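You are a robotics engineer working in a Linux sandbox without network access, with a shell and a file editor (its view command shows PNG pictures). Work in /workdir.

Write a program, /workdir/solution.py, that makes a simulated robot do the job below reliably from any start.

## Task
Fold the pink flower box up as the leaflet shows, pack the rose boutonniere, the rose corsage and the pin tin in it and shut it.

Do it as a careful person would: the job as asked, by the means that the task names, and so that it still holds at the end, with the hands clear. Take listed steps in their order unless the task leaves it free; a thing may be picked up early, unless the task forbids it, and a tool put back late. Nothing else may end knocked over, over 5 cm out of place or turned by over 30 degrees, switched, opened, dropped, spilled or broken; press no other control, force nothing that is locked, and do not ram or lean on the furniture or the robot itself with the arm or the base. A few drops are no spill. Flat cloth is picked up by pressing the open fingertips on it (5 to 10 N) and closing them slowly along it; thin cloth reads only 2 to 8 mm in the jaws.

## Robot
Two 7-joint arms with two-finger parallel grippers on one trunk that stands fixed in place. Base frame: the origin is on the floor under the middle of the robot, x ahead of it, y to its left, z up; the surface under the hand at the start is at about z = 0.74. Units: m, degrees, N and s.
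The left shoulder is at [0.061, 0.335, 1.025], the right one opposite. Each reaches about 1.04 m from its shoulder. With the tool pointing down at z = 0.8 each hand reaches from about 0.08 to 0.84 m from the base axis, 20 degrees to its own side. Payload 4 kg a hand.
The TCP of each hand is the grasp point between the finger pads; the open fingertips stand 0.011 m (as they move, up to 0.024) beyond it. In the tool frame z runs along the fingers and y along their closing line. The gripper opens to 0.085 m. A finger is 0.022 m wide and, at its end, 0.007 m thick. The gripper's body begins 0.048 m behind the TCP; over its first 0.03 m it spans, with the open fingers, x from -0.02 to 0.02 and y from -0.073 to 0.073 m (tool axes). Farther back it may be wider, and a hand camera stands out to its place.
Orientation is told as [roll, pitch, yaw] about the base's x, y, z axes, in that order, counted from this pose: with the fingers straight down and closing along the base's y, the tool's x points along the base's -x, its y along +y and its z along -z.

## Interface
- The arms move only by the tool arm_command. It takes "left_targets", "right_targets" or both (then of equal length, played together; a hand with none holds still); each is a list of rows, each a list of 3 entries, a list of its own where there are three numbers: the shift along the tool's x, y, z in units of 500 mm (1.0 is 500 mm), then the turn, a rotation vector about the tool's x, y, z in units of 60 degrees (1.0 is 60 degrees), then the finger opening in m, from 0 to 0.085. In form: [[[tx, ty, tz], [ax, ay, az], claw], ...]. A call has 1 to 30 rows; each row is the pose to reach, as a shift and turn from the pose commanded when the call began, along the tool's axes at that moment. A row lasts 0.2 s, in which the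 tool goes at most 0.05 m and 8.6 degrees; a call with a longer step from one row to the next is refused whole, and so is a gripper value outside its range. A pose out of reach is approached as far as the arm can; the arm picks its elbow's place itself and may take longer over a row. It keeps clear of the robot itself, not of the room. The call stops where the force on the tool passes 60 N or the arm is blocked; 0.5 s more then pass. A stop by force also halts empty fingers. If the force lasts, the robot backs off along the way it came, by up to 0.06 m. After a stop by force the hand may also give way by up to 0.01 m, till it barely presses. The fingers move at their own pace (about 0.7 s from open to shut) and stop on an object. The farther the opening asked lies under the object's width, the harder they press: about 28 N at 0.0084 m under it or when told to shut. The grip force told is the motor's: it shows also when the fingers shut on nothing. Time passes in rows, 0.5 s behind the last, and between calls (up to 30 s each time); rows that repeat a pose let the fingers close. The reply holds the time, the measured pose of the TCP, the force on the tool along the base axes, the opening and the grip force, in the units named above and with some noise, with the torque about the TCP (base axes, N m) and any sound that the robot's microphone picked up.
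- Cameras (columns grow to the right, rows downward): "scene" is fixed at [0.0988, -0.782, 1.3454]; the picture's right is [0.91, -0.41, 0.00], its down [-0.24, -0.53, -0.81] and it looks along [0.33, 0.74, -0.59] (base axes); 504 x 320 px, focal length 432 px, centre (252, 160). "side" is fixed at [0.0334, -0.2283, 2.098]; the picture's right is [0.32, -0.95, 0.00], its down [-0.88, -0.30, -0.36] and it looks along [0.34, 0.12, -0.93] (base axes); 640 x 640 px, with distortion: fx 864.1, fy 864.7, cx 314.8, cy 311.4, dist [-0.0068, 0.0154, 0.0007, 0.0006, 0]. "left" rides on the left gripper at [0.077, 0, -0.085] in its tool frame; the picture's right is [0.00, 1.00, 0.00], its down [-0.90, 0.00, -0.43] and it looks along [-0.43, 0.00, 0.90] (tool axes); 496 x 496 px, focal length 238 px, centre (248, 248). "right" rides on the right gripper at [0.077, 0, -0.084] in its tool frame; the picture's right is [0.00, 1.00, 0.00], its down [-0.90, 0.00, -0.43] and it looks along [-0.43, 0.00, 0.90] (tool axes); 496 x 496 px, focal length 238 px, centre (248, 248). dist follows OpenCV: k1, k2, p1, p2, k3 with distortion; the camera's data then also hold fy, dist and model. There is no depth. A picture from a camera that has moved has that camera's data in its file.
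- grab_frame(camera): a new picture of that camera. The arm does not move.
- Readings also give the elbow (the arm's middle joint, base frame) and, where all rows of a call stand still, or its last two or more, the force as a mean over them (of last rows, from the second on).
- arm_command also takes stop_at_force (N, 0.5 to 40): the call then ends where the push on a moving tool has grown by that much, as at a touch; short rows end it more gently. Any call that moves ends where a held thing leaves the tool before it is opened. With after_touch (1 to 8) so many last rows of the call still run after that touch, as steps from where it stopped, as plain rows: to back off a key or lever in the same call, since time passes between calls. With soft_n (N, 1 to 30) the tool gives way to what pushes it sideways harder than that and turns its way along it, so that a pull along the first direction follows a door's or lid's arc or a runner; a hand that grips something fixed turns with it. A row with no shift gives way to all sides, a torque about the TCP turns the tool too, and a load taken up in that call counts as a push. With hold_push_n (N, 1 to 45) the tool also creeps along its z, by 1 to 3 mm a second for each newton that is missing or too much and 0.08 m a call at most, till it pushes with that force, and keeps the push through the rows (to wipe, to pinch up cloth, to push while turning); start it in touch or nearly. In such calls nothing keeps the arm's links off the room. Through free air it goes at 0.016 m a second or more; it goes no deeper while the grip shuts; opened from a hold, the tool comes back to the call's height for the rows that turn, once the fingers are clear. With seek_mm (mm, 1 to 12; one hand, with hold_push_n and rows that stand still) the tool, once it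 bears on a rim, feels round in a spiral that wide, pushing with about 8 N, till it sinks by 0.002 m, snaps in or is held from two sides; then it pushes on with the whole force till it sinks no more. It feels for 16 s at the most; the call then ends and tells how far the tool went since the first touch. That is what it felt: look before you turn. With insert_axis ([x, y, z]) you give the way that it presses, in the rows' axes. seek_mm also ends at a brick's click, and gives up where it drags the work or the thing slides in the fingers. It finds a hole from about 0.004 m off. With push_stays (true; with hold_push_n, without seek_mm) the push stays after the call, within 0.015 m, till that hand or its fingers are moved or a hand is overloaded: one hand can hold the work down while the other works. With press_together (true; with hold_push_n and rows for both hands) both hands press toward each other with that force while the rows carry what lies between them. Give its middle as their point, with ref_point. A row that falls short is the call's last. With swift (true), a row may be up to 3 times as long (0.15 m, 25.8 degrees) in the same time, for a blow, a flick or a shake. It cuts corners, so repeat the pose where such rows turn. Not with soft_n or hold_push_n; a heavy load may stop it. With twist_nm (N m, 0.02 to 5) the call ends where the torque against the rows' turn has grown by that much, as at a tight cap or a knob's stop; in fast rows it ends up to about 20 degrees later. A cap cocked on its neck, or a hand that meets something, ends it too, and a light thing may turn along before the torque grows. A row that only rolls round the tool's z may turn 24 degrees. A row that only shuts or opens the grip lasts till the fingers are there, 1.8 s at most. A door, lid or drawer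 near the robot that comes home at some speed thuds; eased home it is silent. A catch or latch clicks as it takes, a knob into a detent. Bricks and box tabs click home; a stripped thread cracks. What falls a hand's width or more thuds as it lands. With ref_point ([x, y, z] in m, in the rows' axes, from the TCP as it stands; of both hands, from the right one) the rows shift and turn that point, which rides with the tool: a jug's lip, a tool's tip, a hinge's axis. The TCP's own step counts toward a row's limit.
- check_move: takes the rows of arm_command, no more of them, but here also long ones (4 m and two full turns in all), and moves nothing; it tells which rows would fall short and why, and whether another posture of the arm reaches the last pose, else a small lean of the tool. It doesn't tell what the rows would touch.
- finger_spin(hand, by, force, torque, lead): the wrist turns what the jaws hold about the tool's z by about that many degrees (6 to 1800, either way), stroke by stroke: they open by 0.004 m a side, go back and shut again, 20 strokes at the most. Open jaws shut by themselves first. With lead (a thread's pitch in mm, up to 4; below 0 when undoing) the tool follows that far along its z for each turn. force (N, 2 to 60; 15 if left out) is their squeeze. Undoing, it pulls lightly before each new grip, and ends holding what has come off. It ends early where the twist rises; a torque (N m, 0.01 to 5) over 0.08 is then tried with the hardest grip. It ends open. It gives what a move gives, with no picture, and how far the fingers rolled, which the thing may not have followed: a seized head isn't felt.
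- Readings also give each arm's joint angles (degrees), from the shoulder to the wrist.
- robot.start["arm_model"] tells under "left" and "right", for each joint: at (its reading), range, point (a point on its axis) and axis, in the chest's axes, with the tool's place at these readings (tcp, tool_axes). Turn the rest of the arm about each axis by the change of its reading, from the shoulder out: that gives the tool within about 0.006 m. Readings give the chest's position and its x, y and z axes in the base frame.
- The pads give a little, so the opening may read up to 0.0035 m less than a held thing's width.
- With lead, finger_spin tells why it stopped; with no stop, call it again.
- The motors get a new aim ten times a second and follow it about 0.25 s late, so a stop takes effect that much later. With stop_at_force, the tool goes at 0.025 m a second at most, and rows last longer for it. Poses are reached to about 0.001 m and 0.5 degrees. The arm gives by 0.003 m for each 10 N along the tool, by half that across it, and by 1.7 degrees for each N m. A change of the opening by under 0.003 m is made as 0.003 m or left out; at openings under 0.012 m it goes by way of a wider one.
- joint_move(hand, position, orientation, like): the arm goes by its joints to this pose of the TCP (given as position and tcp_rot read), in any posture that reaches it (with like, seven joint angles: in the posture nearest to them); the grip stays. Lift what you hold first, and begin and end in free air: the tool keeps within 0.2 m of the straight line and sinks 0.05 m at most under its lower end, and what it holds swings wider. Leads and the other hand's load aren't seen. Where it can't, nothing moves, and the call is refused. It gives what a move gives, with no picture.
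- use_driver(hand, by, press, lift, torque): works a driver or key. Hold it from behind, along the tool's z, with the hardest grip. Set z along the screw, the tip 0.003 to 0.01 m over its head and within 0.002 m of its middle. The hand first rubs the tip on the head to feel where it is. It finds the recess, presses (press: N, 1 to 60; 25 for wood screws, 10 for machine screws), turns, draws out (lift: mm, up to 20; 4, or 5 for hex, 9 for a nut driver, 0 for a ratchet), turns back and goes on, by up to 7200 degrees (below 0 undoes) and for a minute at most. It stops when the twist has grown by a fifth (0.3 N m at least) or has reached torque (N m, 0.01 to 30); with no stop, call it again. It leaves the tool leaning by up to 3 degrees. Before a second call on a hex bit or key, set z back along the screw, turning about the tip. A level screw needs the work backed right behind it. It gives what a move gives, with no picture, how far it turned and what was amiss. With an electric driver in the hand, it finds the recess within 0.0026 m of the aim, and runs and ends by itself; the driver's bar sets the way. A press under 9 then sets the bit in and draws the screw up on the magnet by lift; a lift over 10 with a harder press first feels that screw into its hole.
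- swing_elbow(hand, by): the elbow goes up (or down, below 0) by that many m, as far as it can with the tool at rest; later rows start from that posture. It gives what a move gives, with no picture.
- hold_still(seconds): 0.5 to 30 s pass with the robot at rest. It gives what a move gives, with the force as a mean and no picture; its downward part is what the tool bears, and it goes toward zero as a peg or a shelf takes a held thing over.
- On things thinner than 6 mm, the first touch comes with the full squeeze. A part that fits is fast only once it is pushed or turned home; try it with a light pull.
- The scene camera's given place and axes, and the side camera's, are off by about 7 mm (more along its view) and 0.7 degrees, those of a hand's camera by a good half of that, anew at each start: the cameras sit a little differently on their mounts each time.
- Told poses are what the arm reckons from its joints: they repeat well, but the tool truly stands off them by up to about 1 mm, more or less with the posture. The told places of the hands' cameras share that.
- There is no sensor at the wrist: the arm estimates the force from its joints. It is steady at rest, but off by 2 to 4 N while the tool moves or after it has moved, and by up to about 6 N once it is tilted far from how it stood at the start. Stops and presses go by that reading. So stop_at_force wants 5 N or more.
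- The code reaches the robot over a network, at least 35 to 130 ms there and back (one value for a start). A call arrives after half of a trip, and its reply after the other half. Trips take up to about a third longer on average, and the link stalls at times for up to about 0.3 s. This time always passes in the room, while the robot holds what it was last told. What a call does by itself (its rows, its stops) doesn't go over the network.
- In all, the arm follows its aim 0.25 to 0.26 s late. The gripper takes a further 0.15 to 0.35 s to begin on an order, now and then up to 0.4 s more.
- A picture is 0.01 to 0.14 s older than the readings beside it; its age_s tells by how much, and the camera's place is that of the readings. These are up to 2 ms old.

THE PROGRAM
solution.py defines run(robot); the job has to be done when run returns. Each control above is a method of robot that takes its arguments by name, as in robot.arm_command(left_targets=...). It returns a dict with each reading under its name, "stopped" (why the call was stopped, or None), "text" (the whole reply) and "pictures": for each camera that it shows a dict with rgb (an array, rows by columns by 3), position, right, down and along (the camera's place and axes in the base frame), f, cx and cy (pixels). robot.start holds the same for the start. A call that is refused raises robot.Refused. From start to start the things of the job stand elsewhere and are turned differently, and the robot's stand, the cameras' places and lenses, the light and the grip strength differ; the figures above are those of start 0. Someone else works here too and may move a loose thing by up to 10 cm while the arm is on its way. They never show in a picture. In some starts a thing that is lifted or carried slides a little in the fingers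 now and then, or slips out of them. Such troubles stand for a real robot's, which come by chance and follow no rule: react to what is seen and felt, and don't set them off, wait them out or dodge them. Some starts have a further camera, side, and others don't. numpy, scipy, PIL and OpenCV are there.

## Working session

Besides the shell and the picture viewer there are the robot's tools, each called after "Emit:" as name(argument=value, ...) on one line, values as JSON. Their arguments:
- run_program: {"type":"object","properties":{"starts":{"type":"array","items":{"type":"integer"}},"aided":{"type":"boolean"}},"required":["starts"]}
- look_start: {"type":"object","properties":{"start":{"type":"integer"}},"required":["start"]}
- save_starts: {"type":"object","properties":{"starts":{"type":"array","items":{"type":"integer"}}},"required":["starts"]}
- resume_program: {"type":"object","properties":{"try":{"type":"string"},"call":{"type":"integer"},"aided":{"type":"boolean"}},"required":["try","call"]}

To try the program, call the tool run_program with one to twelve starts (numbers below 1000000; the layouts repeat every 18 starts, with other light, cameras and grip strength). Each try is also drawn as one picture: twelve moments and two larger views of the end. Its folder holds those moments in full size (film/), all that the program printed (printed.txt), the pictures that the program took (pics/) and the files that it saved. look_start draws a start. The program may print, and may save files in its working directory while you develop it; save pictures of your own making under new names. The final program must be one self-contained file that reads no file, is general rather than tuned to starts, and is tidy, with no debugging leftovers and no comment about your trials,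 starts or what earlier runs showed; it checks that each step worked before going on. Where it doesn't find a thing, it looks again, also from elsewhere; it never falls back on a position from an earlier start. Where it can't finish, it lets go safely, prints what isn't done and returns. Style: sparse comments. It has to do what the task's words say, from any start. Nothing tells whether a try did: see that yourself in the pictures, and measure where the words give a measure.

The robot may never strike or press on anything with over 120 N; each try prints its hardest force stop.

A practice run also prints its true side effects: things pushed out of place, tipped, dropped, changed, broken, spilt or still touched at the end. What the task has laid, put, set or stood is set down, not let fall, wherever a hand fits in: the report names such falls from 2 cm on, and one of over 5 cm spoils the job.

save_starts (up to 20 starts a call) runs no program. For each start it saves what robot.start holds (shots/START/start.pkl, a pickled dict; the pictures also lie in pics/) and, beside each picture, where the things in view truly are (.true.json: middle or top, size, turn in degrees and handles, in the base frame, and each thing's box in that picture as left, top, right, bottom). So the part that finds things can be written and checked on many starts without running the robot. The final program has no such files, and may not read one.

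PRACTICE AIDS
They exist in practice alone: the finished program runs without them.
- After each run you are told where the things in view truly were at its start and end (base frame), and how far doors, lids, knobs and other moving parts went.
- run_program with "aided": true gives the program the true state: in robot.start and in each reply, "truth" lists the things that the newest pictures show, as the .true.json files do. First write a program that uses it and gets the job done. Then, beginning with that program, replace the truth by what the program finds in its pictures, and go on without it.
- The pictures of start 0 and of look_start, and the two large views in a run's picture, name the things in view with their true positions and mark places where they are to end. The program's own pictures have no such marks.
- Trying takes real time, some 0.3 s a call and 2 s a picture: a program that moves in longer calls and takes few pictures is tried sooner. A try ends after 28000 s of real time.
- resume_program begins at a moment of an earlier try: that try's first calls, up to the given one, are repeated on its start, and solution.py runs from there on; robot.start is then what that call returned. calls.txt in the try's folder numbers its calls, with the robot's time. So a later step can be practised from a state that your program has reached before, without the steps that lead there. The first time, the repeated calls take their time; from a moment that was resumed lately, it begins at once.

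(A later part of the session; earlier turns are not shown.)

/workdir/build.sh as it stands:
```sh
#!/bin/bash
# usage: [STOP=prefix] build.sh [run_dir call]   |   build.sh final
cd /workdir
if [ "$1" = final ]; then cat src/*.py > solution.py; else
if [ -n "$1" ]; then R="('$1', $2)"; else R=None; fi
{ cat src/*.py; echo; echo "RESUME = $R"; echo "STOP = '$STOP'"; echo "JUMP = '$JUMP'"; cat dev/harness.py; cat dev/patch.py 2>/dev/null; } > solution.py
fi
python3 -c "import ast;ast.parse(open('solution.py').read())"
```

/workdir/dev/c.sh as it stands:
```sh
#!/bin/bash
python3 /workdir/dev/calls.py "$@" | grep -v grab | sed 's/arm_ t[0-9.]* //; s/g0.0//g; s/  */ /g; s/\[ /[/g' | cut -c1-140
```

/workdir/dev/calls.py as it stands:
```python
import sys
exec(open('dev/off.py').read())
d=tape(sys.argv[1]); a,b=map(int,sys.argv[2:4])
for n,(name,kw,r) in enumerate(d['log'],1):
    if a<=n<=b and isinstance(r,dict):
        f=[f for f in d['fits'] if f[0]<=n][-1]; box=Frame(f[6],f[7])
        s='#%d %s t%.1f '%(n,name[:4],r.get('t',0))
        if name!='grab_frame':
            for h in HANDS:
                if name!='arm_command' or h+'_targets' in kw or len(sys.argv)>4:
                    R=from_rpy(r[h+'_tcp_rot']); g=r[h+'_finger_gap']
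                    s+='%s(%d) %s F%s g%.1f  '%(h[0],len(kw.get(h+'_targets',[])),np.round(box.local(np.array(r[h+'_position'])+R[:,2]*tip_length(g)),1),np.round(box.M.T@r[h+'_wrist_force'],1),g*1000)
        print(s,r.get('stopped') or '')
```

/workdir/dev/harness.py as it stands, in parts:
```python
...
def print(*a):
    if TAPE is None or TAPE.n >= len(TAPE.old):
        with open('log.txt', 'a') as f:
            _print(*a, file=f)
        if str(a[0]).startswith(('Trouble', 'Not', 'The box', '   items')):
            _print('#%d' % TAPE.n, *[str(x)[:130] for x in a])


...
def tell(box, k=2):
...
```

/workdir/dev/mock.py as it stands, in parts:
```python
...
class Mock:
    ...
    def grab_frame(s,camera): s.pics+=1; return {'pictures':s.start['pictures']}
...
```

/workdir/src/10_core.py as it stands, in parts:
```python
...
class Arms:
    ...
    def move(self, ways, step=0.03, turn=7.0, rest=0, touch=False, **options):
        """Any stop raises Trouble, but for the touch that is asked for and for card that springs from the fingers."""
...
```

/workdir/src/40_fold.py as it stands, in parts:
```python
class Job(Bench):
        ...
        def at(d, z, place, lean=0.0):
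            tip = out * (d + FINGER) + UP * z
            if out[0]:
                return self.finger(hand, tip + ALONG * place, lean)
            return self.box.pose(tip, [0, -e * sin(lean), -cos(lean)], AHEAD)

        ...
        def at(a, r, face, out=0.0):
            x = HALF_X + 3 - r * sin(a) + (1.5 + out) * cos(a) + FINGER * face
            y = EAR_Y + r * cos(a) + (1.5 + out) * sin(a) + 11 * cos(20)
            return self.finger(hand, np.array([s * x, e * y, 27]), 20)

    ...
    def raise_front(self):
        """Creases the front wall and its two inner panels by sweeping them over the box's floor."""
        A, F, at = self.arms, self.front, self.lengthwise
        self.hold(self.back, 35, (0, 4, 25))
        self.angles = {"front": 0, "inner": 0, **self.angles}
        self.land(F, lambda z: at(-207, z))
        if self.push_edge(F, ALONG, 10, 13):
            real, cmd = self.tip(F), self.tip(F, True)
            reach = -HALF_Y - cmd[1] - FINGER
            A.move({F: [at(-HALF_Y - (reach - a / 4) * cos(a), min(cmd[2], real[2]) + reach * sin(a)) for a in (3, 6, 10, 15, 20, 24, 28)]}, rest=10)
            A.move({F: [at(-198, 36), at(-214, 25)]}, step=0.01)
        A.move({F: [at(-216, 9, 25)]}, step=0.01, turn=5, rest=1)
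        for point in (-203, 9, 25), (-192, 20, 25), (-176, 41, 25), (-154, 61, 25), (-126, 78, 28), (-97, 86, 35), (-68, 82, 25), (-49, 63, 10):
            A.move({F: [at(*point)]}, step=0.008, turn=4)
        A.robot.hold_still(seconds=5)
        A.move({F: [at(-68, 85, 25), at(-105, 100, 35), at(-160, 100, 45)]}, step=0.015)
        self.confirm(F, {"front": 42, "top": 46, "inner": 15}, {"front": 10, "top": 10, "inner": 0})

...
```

Emit:
resume_program(try="047_start17", call=154, aided=true)

```text
start 17: the program ran to its end; ended at 521 s after 126 calls; force stops 0; side effects: wedding box lid is still touched; picture: runs/050_start17/film.png
truly, at the start (base frame, m): pink flower box middle [0.61, 0.078, 0.741], turned -174.0 degrees; rose boutonniere middle [0.724, -0.297, 0.753], turned -3.0 degrees; pink flower box inside top [0.61, 0.077, 0.743], turned -174.0 degrees; rose corsage middle [0.718, 0.47, 0.755], turned -47.0 degrees; pin tin middle [0.8, -0.382, 0.75], turned 141.0 degrees; pink flower box right lid wing middle [0.528, -0.151, 0.741], turned to 0.0 degrees (shut 90.0, open 0.0); pink flower box lid middle [0.632, -0.137, 0.741], turned to 0.0 degrees (shut 90.0, open 0.0); pink flower box lid flap middle [0.642, -0.237, 0.741], turned to 0.0 degrees (shut 90.0, open 0.0); pink flower box right back ear middle [0.506, -0.041, 0.741], turned to 0.0 degrees (shut 90.0, open 0.0); pink flower box back wall middle [0.621, -0.032, 0.741], turned to -0.0 degrees (shut 90.0, open 0.0); pink flower box right front ear middle [0.484, 0.174, 0.741], turned to -0.0 degrees (shut 90.0, open 0.0); pink flower box left lid wing middle [0.736, -0.13, 0.741], turned to 0.0 degrees (shut 90.0, open 0.0); pink flower box right side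 middle [0.495, 0.066, 0.741], turned to -0.0 degrees (shut 90.0, open 0.0); pink flower box front wall middle [0.598, 0.189, 0.741], turned to -0.0 degrees (shut 90.0, open 0.0); pink flower box wall top middle [0.595, 0.221, 0.741], turned to -0.0 degrees (shut 90.0, open 0.0); pink flower box inner wall middle [0.592, 0.252, 0.741], turned to -0.0 degrees (shut 90.0, open 0.0)
truly, at the end (base frame, m): pink flower box middle [0.5, 0.041, 0.792], turned -178.0 degrees; rose boutonniere middle [0.724, -0.297, 0.753], turned -3.0 degrees; rose corsage middle [0.718, 0.47, 0.755], turned -47.0 degrees; pin tin middle [0.8, -0.382, 0.75], turned 141.0 degrees; pink flower box lid middle [0.507, -0.158, 0.741], turned to -0.0 degrees (shut 90.0, open 0.0); pink flower box lid flap middle [0.51, -0.259, 0.741], turned to 0.2 degrees (shut 90.0, open 0.0); pink flower box left lid wing middle [0.611, -0.158, 0.741], turned to 0.1 degrees (shut 90.0, open 0.0); pink flower box right lid wing middle [0.402, -0.165, 0.741], turned to 0.2 degrees (shut 90.0, open 0.0); pink flower box front wall middle [0.498, 0.087, 0.866], turned to 89.6 degrees (shut 90.0, open 0.0); pink flower box wall top middle [0.499, 0.066, 0.887], turned to 80.9 degrees (shut 90.0, open 0.0); pink flower box back wall middle [0.503, -0.052, 0.741], turned to 38.3 degrees (shut 90.0, open 0.0); pink flower box inner wall middle [0.498, 0.08, 0.862], turned to 98.3 degrees (shut 90.0, open 0.0); pink flower box left front ear middle [0.555, 0.086, 0.864], turned to 89.6 degrees (shut 90.0, open 0.0); pink flower box right front ear middle [0.441, 0.082, 0.864], turned to 89.6 degrees (shut 90.0, open 0.0); pink flower box left back ear middle [0.56, -0.038, 0.765], turned to 85.5 degrees (shut 90.0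, open 0.0); pink flower box right back ear middle [0.445, -0.042, 0.765], turned to 85.9 degrees (shut 90.0, open 0.0)
truly, parts that move: pink flower box right lid wing turns from 90 (shut) to 0 (open) degrees: 0 at the start, 0 to 0.2 on the way, 0.2 at the end; pink flower box lid turns from 90 (shut) to 0 (open) degrees: 0 at the start, -0.2 to 0 on the way, -0 at the end; pink flower box lid flap turns from 90 (shut) to 0 (open) degrees: 0 at the start, 0 to 0.2 on the way, 0.2 at the end; pink flower box right back ear turns from 90 (shut) to 0 (open) degrees: 0 at the start, -73.2 to 145.5 on the way, 85.9 at the end; pink flower box back wall turns from 90 (shut) to 0 (open) degrees: -0 at the start, -0 to 38.3 on the way, 38.3 at the end; pink flower box right front ear turns from 90 (shut) to 0 (open) degrees: -0 at the start, -73.3 to 143.7 on the way, 89.6 at the end; pink flower box left lid wing turns from 90 (shut) to 0 (open) degrees: 0 at the start, 0 to 0.1 on the way, 0.1 at the end; pink flower box right side turns from 90 (shut) to 0 (open) degrees: -0 at the start, -0 to 159.5 on the way, 89.7 at the end
TAPE MISMATCH at 9 arm_command arm_command of 154
#192 Trouble in raising the front wall: the card hasn't stayed as it was folded
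```

```bash
cd /workdir && sed -n '/raising/,$p' runs/050_start17/log.txt | cut -c1-170 | head -24; dev/c.sh 050_start17 169 186; echo;  dev/c.sh 050_start17 212 229
```

```text
#154 t=294 raising the front wall
  #163 fit2 0.93 [0.503 0.058] -88.1 s-=90 s+=83 | T lbe=84 lfe=82 ls=81 rbe=85 rfe=84 rs=84 | off [-0.3  1.7] 0.1 t0
  #169 fit1 1.00 [0.503 0.058] -88.2 s-=87 s+=84 | T lbe=84 lfe=82 ls=81 rbe=85 rfe=84 rs=84 | off [-0.2  0.9] 0.2 t0
  #190 out 11726/12281 | T lbe=84 lfe=82 ls=81 rbe=85 rfe=84 rs=84 wt=7 | off [-0.3  0.7] 0.1 t0
  #192 out 13400/14185 | T lbe=84 lfe=82 ls=81 rbe=85 rfe=84 rs=84 wt=7 | off [-0.3  0.7] 0.1 t0
Trouble in raising the front wall: the card hasn't stayed as it was folded
  #200 fit2 0.99 [0.501 0.054] -88.1 front=2 inner=-7 s-=87 s+=84 | T lfe=82 rbe=84 rfe=84 wt=7 | off [-0.5 -0.7] 0.1 t0
  #205 fit2 0.92 [0.501 0.057] -88.1 front=10 inner=-14 s-=88 s+=83 | T lbe=84 lfe=82 ls=81 rbe=84 rfe=84 rs=84 wt=7 | off [-1.   1.6] 0.1 t0
  #211 fit1 0.99 [0.501 0.056] -88.2 front=4 inner=1 s-=87 s+=84 | T lbe=84 lfe=82 ls=81 rbe=84 rfe=84 rs=84 wt=7 | off [0.1 0.4] 0.2 t0
  #233 out 464/12409 | T fw=35 iw=6 lbe=84 lfe=82 ls=84 rbe=84 rfe=84 rs=86 wt=50 | off [0.1 0.6] 0.1 t0
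  #235 out 433/13999 | T fw=35 iw=6 lbe=84 lfe=82 ls=84 rbe=84 rfe=84 rs=86 wt=50 | off [0.1 0.6] 0.1 t0
#235 t=437 locking the front wall
  #246 heard: click, click
  #253 out 0/4700 | T fw=90 iw=98 lbe=84 lfe=90 ls=90 rbe=84 rfe=90 rs=90 wt=81 | off [-0.8 -3.4] 0.1 t0
  #256 out 0/2552 | T fw=90 iw=98 lbe=84 lfe=90 ls=90 rbe=84 rfe=90 rs=90 wt=81 | off [-0.8 -3.4] 0.1 t0
#256 t=478 creasing the back wall
  #265 fit2 0.93 [0.499 0.061] -87.8 | T fw=90 iw=98 lbe=84 lfe=90 rfe=90 wt=81 | off [-0.4  2.5] -0.2 t0
  #270 fit1 0.86 [0.496 0.058] -87.6 | T fw=90 iw=98 lbe=84 lfe=90 rbe=84 wt=81 | off [2.7 0.4] -0.4 t0
  #277 out 0/11294 | T bw=38 fw=90 iw=98 lbe=86 lfe=90 rfe=90 wt=81 | off [-0.1 19.5] -0.2 t38
  #280 out 0/8551 | T bw=38 fw=90 iw=98 lbe=86 lfe=90 rfe=90 wt=81 | off [-0.1 19.5] -0.2 t38
#170 l(20) [-1.5 -214.1 40. ] F[-0.9 -1.5 1.3] 
#171 l(4) [-0.6 -214. 3.9] F[-0. -2.2 2.2] 
#172 l(4) [-1.1 -213.9 -0.2] F[-1.5 -2.1 2.1] 
#173 l(3) [-0.6 -214. -0.2] F[-1.9 -2.3 5.2] 
#174 l(4) [-0.2 -209.5 -0.4] F[0.1 -5.9 4.8] 
#175 l(3) [-0.1 -208.1 -0.3] F[0.4 -11.2 5. ] 
#176 l(17) [-0.2 -188.2 53.1] F[0.3 -6. 0.5] 
#177 l(5) [-0.8 -221.3 24.8] F[-1.4 -0.3 2.5] 
#178 l(6) [-0.8 -222.3 5.8] F[-0.5 -2.4 0.7] 
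#179 l(2) [-0.5 -209.3 6.2] F[-0.3 -2.5 0.2] 
#180 l(2) [-0.4 -198. 16.8] F[-0.1 -2.4 0.8] 
#181 l(4) [-0.2 -182.1 37.6] F[-0.9 -1.9 -0.2] 
#182 l(4) [-0.8 -159.9 57.8] F[-0.8 -0.8 -0.4] 
#183 l(4) [0. -131.7 74.5] F[-0.2 -2.6 -0.7] 
#184 l(4) [-0.1 -102.9 81.6] F[0.1 -2.2 -0.6] 
#185 l(5) [-0.1 -74.5 78.2] F[-0.9 -1.4 0.2] 
#186 l(4) [-0.2 -55.5 61.7] F[-0.8 -2.4 1. ] 

#212 l(20) [-0.4 -214.4 40.1] F[0.8 0.5 0.5] 
#213 l(4) [-0.6 -213.9 4.8] F[-1.4 -2.4 3.6] 
#214 l(4) [0.2 -214.6 -0.2] F[-0. -2.6 2.6] 
#215 l(3) [0.1 -214.6 -0.4] F[0.2 -2.6 4.1] 
#216 l(3) [0.1 -214.6 -0.4] F[-0.3 -2.6 6.7] 
#217 l(4) [0.2 -214.6 -0.4] F[1.2 -10.2 8.2] 
#218 l(3) [0.1 -214.5 -0.4] F[0.6 -11.5 8.7] 
#219 l(17) [-0. -189.1 53.2] F[0.3 -5.8 -0.7] 
#220 l(5) [-0.4 -220.5 25.2] F[0.5 1. 0.2] 
#221 l(6) [-0.6 -222.8 5.9] F[-1.2 -0.2 0.9] 
#222 l(2) [-0.2 -209.8 5.9] F[-1.4 -1.2 0.7] 
#223 l(2) [0.2 -202.9 17.5] F[-0.6 -7.5 0.2] 
#224 l(4) [0.2 -188.6 40.6] F[-0.7 -10.8 4.2] 
#225 l(4) [0.3 -162. 58.8] F[-0.4 -5.4 -2.4] 
#226 l(4) [0.1 -133.1 75.4] F[3.1 -6.1 0.5] 
#227 l(4) [-0.1 -103.1 82.7] F[-0.7 -4.6 0. ] 
#228 l(5) [0.3 -75.1 80.4] F[0.3 -3.1 0.1] 
#229 l(4) [0.5 -53.4 67.3] F[-1.5 -1.7 10.1] 
```

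```bash
cd /workdir && python3 - <<'E'
p='src/40_fold.py'; s=open(p).read()
s=s.replace('''for a in (3, 6, 10, 15, 20, 24, 28)]}, rest=10)
            A.move({F: [at(-198, 36), at(-214, 25)]}, step=0.01)
        A.move({F: [at(-216, 9, 25)]}, step=0.01, turn=5, rest=1)
        for point in (-203, 9, 25), (-192, 20, 25), (-176, 41, 25),''','''for a in (3, 6, 10, 15, 20, 24, 28, 32, 35)]}, rest=15)
            A.move({F: [at(-198, 50), at(-216, 30, 10)]}, step=0.01)
        A.move({F: [at(-216, 4, 10)]}, step=0.01, rest=1)
        A.robot.grab_frame(camera=self.back); print('   ', tell(self.box, 1))
        for point in (-203, 4, 10), (-194, 20, 18), (-178, 41, 25),''')
open(p,'w').write(s)
E
JUMP=raising STOP=raising ./build.sh 047_start17 154
```

```text
(no output)
```

Emit:
resume_program(try="047_start17", call=154, aided=true)

```text
start 17: the program ran to its end; ended at 444 s after 83 calls; force stops 0; side effects: wedding box is still touched; picture: runs/051_start17/film.png
truly, at the start (base frame, m): pink flower box middle [0.61, 0.078, 0.741], turned -174.0 degrees; rose boutonniere middle [0.724, -0.297, 0.753], turned -3.0 degrees; pink flower box inside top [0.61, 0.077, 0.743], turned -174.0 degrees; rose corsage middle [0.718, 0.47, 0.755], turned -47.0 degrees; pin tin middle [0.8, -0.382, 0.75], turned 141.0 degrees; pink flower box right lid wing middle [0.528, -0.151, 0.741], turned to 0.0 degrees (shut 90.0, open 0.0); pink flower box lid middle [0.632, -0.137, 0.741], turned to 0.0 degrees (shut 90.0, open 0.0); pink flower box lid flap middle [0.642, -0.237, 0.741], turned to 0.0 degrees (shut 90.0, open 0.0); pink flower box right back ear middle [0.506, -0.041, 0.741], turned to 0.0 degrees (shut 90.0, open 0.0); pink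 flower box back wall middle [0.621, -0.032, 0.741], turned to -0.0 degrees (shut 90.0, open 0.0); pink flower box right front ear middle [0.484, 0.174, 0.741], turned to -0.0 degrees (shut 90.0, open 0.0); pink flower box left lid wing middle [0.736, -0.13, 0.741], turned to 0.0 degrees (shut 90.0, open 0.0); pink flower box right side middle [0.495, 0.066, 0.741], turned to -0.0 degrees (shut 90.0, open 0.0); pink flower box front wall middle [0.598, 0.189, 0.741], turned to -0.0 degrees (shut 90.0, open 0.0); pink flower box wall top middle [0.595, 0.221, 0.741], turned to -0.0 degrees (shut 90.0, open 0.0); pink flower box inner wall middle [0.592, 0.252, 0.741], turned to -0.0 degrees (shut 90.0, open 0.0)
truly, at the end (base frame, m): pink flower box middle [0.502, 0.056, 0.741], turned -178.0 degrees; rose boutonniere middle [0.724, -0.297, 0.753], turned -3.0 degrees; pink flower box inside top [0.502, 0.054, 0.743], turned -178.0 degrees; rose corsage middle [0.718, 0.47, 0.755], turned -47.0 degrees; pin tin middle [0.8, -0.382, 0.75], turned 141.0 degrees; pink flower box left back ear middle [0.566, -0.023, 0.774], turned to 83.8 degrees (shut 90.0, open 0.0); pink flower box right back ear middle [0.444, -0.027, 0.773], turned to 84.5 degrees (shut 90.0, open 0.0); pink flower box back wall middle [0.505, -0.055, 0.741], turned to 0.2 degrees (shut 90.0, open 0.0); pink flower box left side middle [0.592, 0.059, 0.77], turned to 82.7 degrees (shut 90.0, open 0.0); pink flower box right side middle [0.412, 0.053, 0.77], turned to 83.8 degrees (shut 90.0, open 0.0); pink flower box right front ear middle [0.439, 0.135, 0.774], turned to 83.9 degrees (shut 90.0, open 0.0); pink flower box left front ear middle [0.56, 0.14, 0.774], turned to 82.3 degrees (shut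 90.0, open 0.0); pink flower box front wall middle [0.499, 0.156, 0.764], turned to 51.2 degrees (shut 90.0, open 0.0); pink flower box inner wall middle [0.498, 0.174, 0.822], turned to 12.6 degrees (shut 90.0, open 0.0); pink flower box wall top middle [0.498, 0.174, 0.79], turned to 28.6 degrees (shut 90.0, open 0.0); pink flower box lid middle [0.509, -0.16, 0.742], turned to -0.2 degrees (shut 90.0, open 0.0)
truly, parts that move: pink flower box right lid wing turns from 90 (shut) to 0 (open) degrees: 0 at the start, 0 to 0 on the way, 0 at the end; pink flower box lid turns from 90 (shut) to 0 (open) degrees: 0 at the start, -0.2 to 0 on the way, -0.2 at the end; pink flower box lid flap turns from 90 (shut) to 0 (open) degrees: 0 at the start, 0 to 0 on the way, 0 at the end; pink flower box right back ear turns from 90 (shut) to 0 (open) degrees: 0 at the start, 0 to 84.7 on the way, 84.5 at the end; pink flower box back wall turns from 90 (shut) to 0 (open) degrees: -0 at the start, -0 to 0.2 on the way, 0.2 at the end; pink flower box right front ear turns from 90 (shut) to 0 (open) degrees: -0 at the start, -0 to 106.4 on the way, 83.9 at the end; pink flower box left lid wing turns from 90 (shut) to 0 (open) degrees: 0 at the start, 0 to 0 on the way, 0 at the end; pink flower box right side turns from 90 (shut) to 0 (open) degrees: -0 at the start, -0 to 84.1 on the way, 83.8 at the end
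TAPE MISMATCH at 9 arm_command arm_command of 154
#194 Trouble in raising the front wall: the card hasn't stayed as it was folded
```

```bash
cd /workdir && sed -n '/raising/,$p' runs/051_start17/log.txt | cut -c1-170 | head -12; dev/c.sh 051_start17 174 189
```

```text
#154 t=294 raising the front wall
  #163 fit2 0.97 [0.503 0.057] -88.0 s-=90 s+=84 | T lbe=84 lfe=82 ls=81 rbe=85 rfe=84 rs=84 | off [-0.5  1.2] -0.0 t0
  #168 fit1 1.00 [0.503 0.057] -88.3 s-=87 s+=84 | T lbe=84 lfe=82 ls=81 rbe=85 rfe=84 rs=84 | off [0.3 1.2] 0.3 t0
    lbe=84 lfe=82 ls=81 rbe=85 rfe=84 rs=84 wt=8 | off [-0.5  1.2] -0.0 t0
  #192 out 11741/12231 | T lbe=84 lfe=82 ls=81 rbe=85 rfe=84 rs=84 wt=8 | off [-0.5  0.2] -0.0 t0
  #194 out 13149/13869 | T lbe=84 lfe=82 ls=81 rbe=85 rfe=84 rs=84 wt=8 | off [-0.5  0.2] -0.0 t0
Trouble in raising the front wall: the card hasn't stayed as it was folded
  #202 fit2 0.99 [0.501 0.055] -88.0 front=2 inner=-6 s-=87 s+=83 | T lfe=82 rbe=85 rfe=84 wt=8 | off [-0.4  0.2] 0.0 t0
  #207 fit2 0.97 [0.502 0.057] -88.0 front=2 inner=8 s-=89 s+=83 | T lbe=84 lfe=82 ls=81 rbe=85 rfe=84 rs=84 wt=8 | off [-1.1  2.1] -0.0 t0
  #212 fit1 0.99 [0.502 0.056] -88.1 front=4 inner=0 s-=86 s+=84 | T lbe=84 lfe=82 ls=81 rbe=85 rfe=84 rs=84 wt=8 | off [0.4 0.3] 0.1 t0
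    fw=4 lbe=84 lfe=82 ls=81 rbe=84 rfe=84 rs=84 wt=10 | off [-0.1  1.1] -0.0 t0
  #235 out 0/12406 | T fw=51 iw=13 lbe=84 lfe=82 ls=83 rbe=84 rfe=84 rs=84 wt=29 | off [-0.1  1.1] -0.0 t0
#174 l(4) [0.2 -211.4 -0.3] F[-0.8 -6.1 5.3] 
#175 l(3) [-0.1 -208.4 -0.2] F[-0. -5.7 6.5] 
#176 l(3) [-0.1 -208.2 -0.2] F[-0.7 -10.5 6.3] 
#177 l(24) [-0. -175.6 63.7] F[-2.4 -1.5 -1.1] 
#178 l(8) [0.3 -222.2 29.2] F[-0.1 -3. 0.7] 
#179 l(4) [0.1 -223.3 3.4] F[-0.6 -0.4 1. ] 
#181 l(2) [0.1 -210.1 3.8] F[-1.2 -2.4 0.1] 
#182 l(2) [-0.4 -200.9 18.7] F[-0.7 -1.2 -1.3] 
#183 l(3) [-0.3 -184.1 38.1] F[-0.5 -3.2 0.5] 
#184 l(4) [0.2 -160.9 58.5] F[-1. -1.7 -1.9] 
#185 l(4) [0.1 -132.8 74.8] F[-0.9 -2. -0.9] 
#186 l(4) [0.8 -103.1 82.4] F[0.5 -3.2 -1.3] 
#187 l(5) [0.7 -74.8 79.5] F[-0.3 -2.9 -0.8] 
#188 l(4) [0.7 -56.1 62.4] F[-2. -1.5 1.2] 
#189 hold t355.6 l(0) [0.6 -56.2 62.5] F[-1.9 -1.6 1.2] r(0) [1.8 34.1 5.7] F[-0.5 1.8 24.3] 
```

```bash
cd /workdir; ls; wc -l src/*; cat build.sh; cat src/10_core.py
```

```text
build.sh
dev
old
pics
runs
shots
solution.py
src
start0
  290 src/10_core.py
  216 src/20_see.py
   63 src/25_plan.py
  196 src/30_bench.py
  405 src/40_fold.py
 1170 total
#!/bin/bash
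# usage: [STOP=prefix] build.sh [run_dir call]   |   build.sh final
cd /workdir
if [ "$1" = final ]; then cat src/*.py > solution.py; else
if [ -n "$1" ]; then R="('$1', $2)"; else R=None; fi
{ cat src/*.py; echo; echo "RESUME = $R"; echo "STOP = '$STOP'"; echo "JUMP = '$JUMP'"; cat dev/harness.py; cat dev/patch.py 2>/dev/null; } > solution.py
fi
python3 -c "import ast;ast.parse(open('solution.py').read())"
"""Folds the pink mailer box as its leaflet shows, packs the flowers and the pin tin, and shuts it."""
import math
import re
from collections import namedtuple
from functools import partial

import cv2
import numpy as np
from scipy.optimize import least_squares
from scipy.spatial.transform import Rotation as Rot

HANDS = ("left", "right")
DOWN = np.diag([-1.0, 1.0, -1.0])
AHEAD, ALONG, UP = np.eye(3)
OPEN = 0.085
TABLE = 0.74
FOLDED, STRETCHED = 0.268, 0.715  # the usable distances from shoulder to wrist
WRIST = 0.31  # from wrist to TCP

# The blank's measures and the fingertip's thickness, in mm.
CARD = 3.0
HALF_X, HALF_Y = 86.5, 81.6
WALL, WING, FLAP = 58.4, 51.0, 49.0
EAR_Y, LID_Y, FLAP_Y, WING_X = 78.3, 139.8, 292.7, 82.1
FINGER = 7.0

# How each item looks from above, how the jaws take it (turn: from across it), and its row in the tray; in mm.
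Item = namedtuple("Item", "name pink round seen_at area spread from_tail turn width approach grip_at row")
ITEMS = (Item("rose boutonniere", False, False, 9, (600, 1900), (3.5, 9.8), 20, 0, 11.5, 36, 1, 2),
         Item("rose corsage", True, False, 20, (800, 2500), (5.0, 12.0), 0, 90, 50.6, 72, 6, -38),
         Item("pin tin", False, True, 12, (1500, 3600), (11.0, 15.0), 0, 90, 50, 72, 5, 48))


class Trouble(Exception):
    pass


def sin(deg):
    return math.sin(math.radians(deg))


def cos(deg):
    return math.cos(math.radians(deg))


def wrap(deg):
    return (deg + 180) % 360 - 180


def bearing(v):
    return math.degrees(math.atan2(v[1], v[0]))


def unit(v):
    v = np.asarray(v, float)
    return v / np.linalg.norm(v)


def rot(axis, deg):
    return Rot.from_rotvec(unit(axis) * math.radians(deg)).as_matrix()


def from_rpy(rpy):
    return Rot.from_euler("xyz", rpy, degrees=True).as_matrix() @ DOWN


def to_rpy(R):
    return Rot.from_matrix(R @ DOWN).as_euler("xyz", degrees=True)


def aim(along, camera):
    """Tool axes with the fingers pointing along one direction and the camera standing out toward another."""
    z = unit(along)
    x = unit(camera - z * (z @ camera))
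    return np.column_stack([x, np.cross(z, x), z])


def tip_length(gap):
    """How far the fingertips stand beyond the TCP."""
    return math.sqrt(0.05715 ** 2 - (gap / 2 - 0.0052) ** 2) - 0.0328


def clearance(p, R, gap, points):
    """How far a gripper that is open by so many mm, and its camera, keep from these points, in mm."""
    x, y, z = ((points - p) @ R * 1000).T
    h = tip_length(gap / 1000) * 1000 - z
    wide = np.interp(h, (0, 30, 45, 58, 88), np.maximum(gap / 2 + np.array([FINGER, 14, 32, 35, 33]), (0, 0, 0, 0, 62)))
    thick = np.interp(h, (0, 40, 45, 75, 85), (11, 13, 20, 20, 45))
    return min(np.max([abs(y) - wide, abs(x) - thick, -h], 0).min(), np.max([abs(y) - 25, abs(x - 70) - 30, 80 - h], 0).min())


def other(hand):
    return HANDS[hand == "left"]


class Chain:
    """An arm's kinematics, from the model that the robot tells."""

    def __init__(self, start, hand):
        model = start["arm_model"][hand]
        C, c = np.array(start["chest axes"]).T, np.array(start["chest position"])
        self.at = np.array(model["at"], float)
        self.limit = np.array(model["range"], float)
        self.point = np.array(model["point"]) @ C.T + c
        self.axis = np.array([unit(C @ a) for a in model["axis"]])
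        self.tcp = C @ np.array(model["tcp"]) + c
        self.R = from_rpy(start[hand + "_tcp_rot"])
        self.side = 1 if hand == "left" else -1
        self.shoulder = self.point[1]

    def forward(self, q):
        turns = Rot.from_rotvec(self.axis * np.radians(q - self.at)[:, None]).as_matrix()
        R, t = np.eye(3), np.zeros(3)
        points, axes = np.empty((7, 3)), np.empty((7, 3))
        for i in range(7):
            points[i], axes[i] = R @ self.point[i] + t, R @ self.axis[i]
            t = t + R @ (self.point[i] - turns[i] @ self.point[i])
            R = R @ turns[i]
        return R @ self.tcp + t, R @ self.R, points, axes

    def solve(self, p, R, seed, swivel=0.0):
        q = np.array(seed, float)
        for _ in range(60):
            fp, fR, points, axes = self.forward(q)
            e = np.r_[p - fp, 0.3 * Rot.from_matrix(R @ fR.T).as_rotvec()]
            J = np.vstack([np.cross(axes, fp - points).T, 0.3 * axes.T])
            inverse = J.T @ np.linalg.inv(J @ J.T + 1e-4 * np.eye(6))
            d = inverse @ e + (np.eye(7) - inverse @ J)[:, 2] * math.radians(swivel - q[2]) * 0.5
            if np.linalg.norm(e) < 3e-4 and np.abs(d).max() < 3e-3:
                break
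            q += np.degrees(d * min(1, 0.5 / np.abs(d).max()))
        return q, float(np.linalg.norm(e))

    def wrist(self, p, R):
        return p - WRIST * R[:, 2] - self.shoulder

    def strain(self, p, R):
        """How far a pose lies beyond the arm's reach, or (below 0) too near its shoulder."""
        extent = np.linalg.norm(self.wrist(p, R))
        return extent - np.clip(extent, FOLDED, STRETCHED)

    def roll(self, p, R):
        """How far the camera is turned from pointing away from the shoulder; the last joint ends near 180."""
        return wrap(bearing(R[:, 0]) - bearing(self.wrist(p, R)))

    def within(self, p, R):
        """The nearest place at the same height that is in reach."""
        for _ in range(3):
            p = p - self.strain(p, R) * unit(self.wrist(p, R) * (1, 1, 0))
        return p

    def posture(self, p, R):
        """Elbow-up joint angles for a pose, or None."""
        for swivel in (0, -25, 25):
            for roll in (90, -90):
                q, e = self.solve(p, R, [-self.side * bearing(self.wrist(p, R)), 25, swivel, 85, 0, 70, roll], swivel)
                q = wrap(q)
                if e < 2e-3 and np.all(q > self.limit[:, 0] + 3) and np.all(q < self.limit[:, 1] - 3):
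                    return q
        return None


class Arms:
    """Moves both hands through poses (position, axes, opening) given in the base frame."""

    def __init__(self, robot):
        self.robot = robot
        self.last = robot.start
        self.chain = {h: Chain(robot.start, h) for h in HANDS}
        self.cmd = {h: self.pose(h) for h in HANDS}
        self.claw = {h: min(OPEN, self.gap(h)) for h in HANDS}
        self.clicks = 0
        self.carrier = None

    def pose(self, hand):
        return np.array(self.last[hand + "_position"], float), from_rpy(self.last[hand + "_tcp_rot"])

    def gap(self, hand):
        return self.last[hand + "_finger_gap"]

    def squeeze(self, hand):
        return self.last[hand + "_grasp_force"]

    def carries(self):
        return self.carrier and self.squeeze(self.carrier) > 0.8

    def force(self, hand):
        return np.array(self.last[hand + "_wrist_force"], float)

    def _steps(self, hand, way, step, turn):
        (p, R), claw, poses = self.cmd[hand], self.claw[hand], []
        for q, S, c in way:
            spin = Rot.from_matrix(R.T @ S).as_rotvec()
            n = max(1, math.ceil(max(np.linalg.norm(q - p) / step, math.degrees(np.linalg.norm(spin)) / turn) - 1e-6))
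            poses += [(p + (q - p) * k, R @ Rot.from_rotvec(spin * k).as_matrix(), claw + (c - claw) * k)
                      for k in np.arange(1, n + 1) / n]
            p, R, claw = q, S, c
        return poses

    def _rows(self, hand, poses):
        p, R = self.cmd[hand]
        return [[(R.T @ (q - p) / 0.5).tolist(), (Rot.from_matrix(R.T @ S).as_rotvec() / math.radians(60)).tolist(),
                 float(np.clip(c, 0, OPEN))] for q, S, c in poses]

    def move(self, ways, step=0.03, turn=7.0, rest=0, touch=False, **options):
        """Any stop raises Trouble, but for the touch that is asked for and for card that springs from the fingers."""
        paths = {h: self._steps(h, way, step, turn) for h, way in ways.items()}
        n = max(map(len, paths.values())) + rest
        for path in paths.values():
            path += [path[-1]] * (n - len(path))
        done = 0
        while done < n:
            end = done + (n - done) // math.ceil((n - done) / 30)
            self.last = self.robot.arm_command(**{h + "_targets": self._rows(h, path[done:end]) for h, path in paths.items()}, **options)
            self.clicks += self.last["text"].count("click")
            for h, path in paths.items():
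                q, S, self.claw[h] = path[end - 1]
                self.cmd[h] = q, S
            stop = self.last["stopped"] or "out of reach" in self.last["text"] and "a place is out of reach"
            if stop:
                aims = dict(self.cmd)
                self.cmd.update({h: self.pose(h) for h in (HANDS if self.last["stopped"] else paths)})
                if touch and "force on the tool changed" in stop:
                    return
                if "held thing" not in stop or self.carrier and not self.carries():
                    raise Trouble(stop)
                # A stop slackens both hands, so the one that presses the card down has to be aimed anew.
                paths = {h: paths.get(h) or [(*aims[h], self.claw[h])] * n for h in HANDS}
                end = min(done + int(re.search(r"row (\d+)", stop)[1]), n - 1)
            done = end

    def travel(self, hand, p, R):
        """Goes round the shoulder to a pose, rolling the wrist the way that its range allows."""
        chain, ends, tilts = self.chain[hand], [], []
        for q, S in (self.cmd[hand], (p, R)):
            wrist = chain.wrist(q, S)
            ends.append([np.linalg.norm(wrist[:2]), bearing(wrist), q[2], chain.roll(q, S)])
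            tilts.append(rot(UP, -bearing(S[:, 0])) @ S)
        change, tilt = np.subtract(ends[1], ends[0]), Rot.from_matrix(tilts[0].T @ tilts[1]).as_rotvec()
        rows = max(np.linalg.norm(p - self.cmd[hand][0]) / 0.035, abs(change[1] + change[3]) / 7, 1)
        way = []
        for k in np.linspace(0, 1, math.ceil(rows) + 1)[1:]:
            radius, side, z, roll = ends[0] + change * k
            S = rot(UP, side + roll) @ tilts[0] @ Rot.from_rotvec(tilt * k).as_matrix()
            x, y, _ = chain.shoulder + radius * np.array([cos(side), sin(side), 0]) + WRIST * S[:, 2]
            way.append((np.array([x, y, z]), S, self.claw[hand]))
        self.move({hand: way}, step=0.045, turn=8.4, rest=1)

    def lift(self, hand, z):
        p, R = self.cmd[hand]
        self.move({hand: [(self.chain[hand].within(np.array([p[0], p[1], z]), R), R, self.claw[hand])]})

    def shift(self, hand, by, step=0.03, rest=0):
        p, R = self.cmd[hand]
        self.move({hand: [(p + by, R, self.claw[hand])]}, step, rest=rest)

    def grip(self, hand, gap):
        self.claw[hand] = gap
        self.move({hand: [(*self.cmd[hand], gap)]}, rest=5)

    def swing(self, hand, p, R):
        """Goes to a pose in free air by the joints, into an elbow-up posture."""
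        like = self.chain[hand].posture(p, R)
        if like is None:
            raise Trouble("a place is out of reach")
        self.last = self.robot.joint_move(hand=hand, position=p.tolist(), orientation=to_rpy(R).tolist(), like=like.tolist())
        self.cmd[hand] = self.pose(hand) if self.last["stopped"] else (p, R)


class Frame:
    """The box's axes, in mm: origin under the middle of its floor, Y toward the lid, X across, away from the robot."""

    def __init__(self, origin, heading):
        self.origin = np.array(origin, float)
        self.heading = wrap(heading)
        Y = np.array([cos(heading), sin(heading), 0.0])
        self.M = np.column_stack([np.cross(Y, UP) * np.sign(Y[1]), Y, UP])

    def point(self, P):
        return self.origin + np.asarray(P, float) @ self.M.T / 1000

    def local(self, p):
        return (np.asarray(p, float) - self.origin) @ self.M * 1000

    def pose(self, tip, along, camera, gap=0.0):
        R = aim(self.M @ along, self.M @ camera)
        return self.point(tip) - R[:, 2] * tip_length(gap), R, gap

    def toward(self, goal, slide, turn):
        return Frame(self.origin + (goal.origin - self.origin) * slide, self.heading + wrap(goal.heading - self.heading) * turn)
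```

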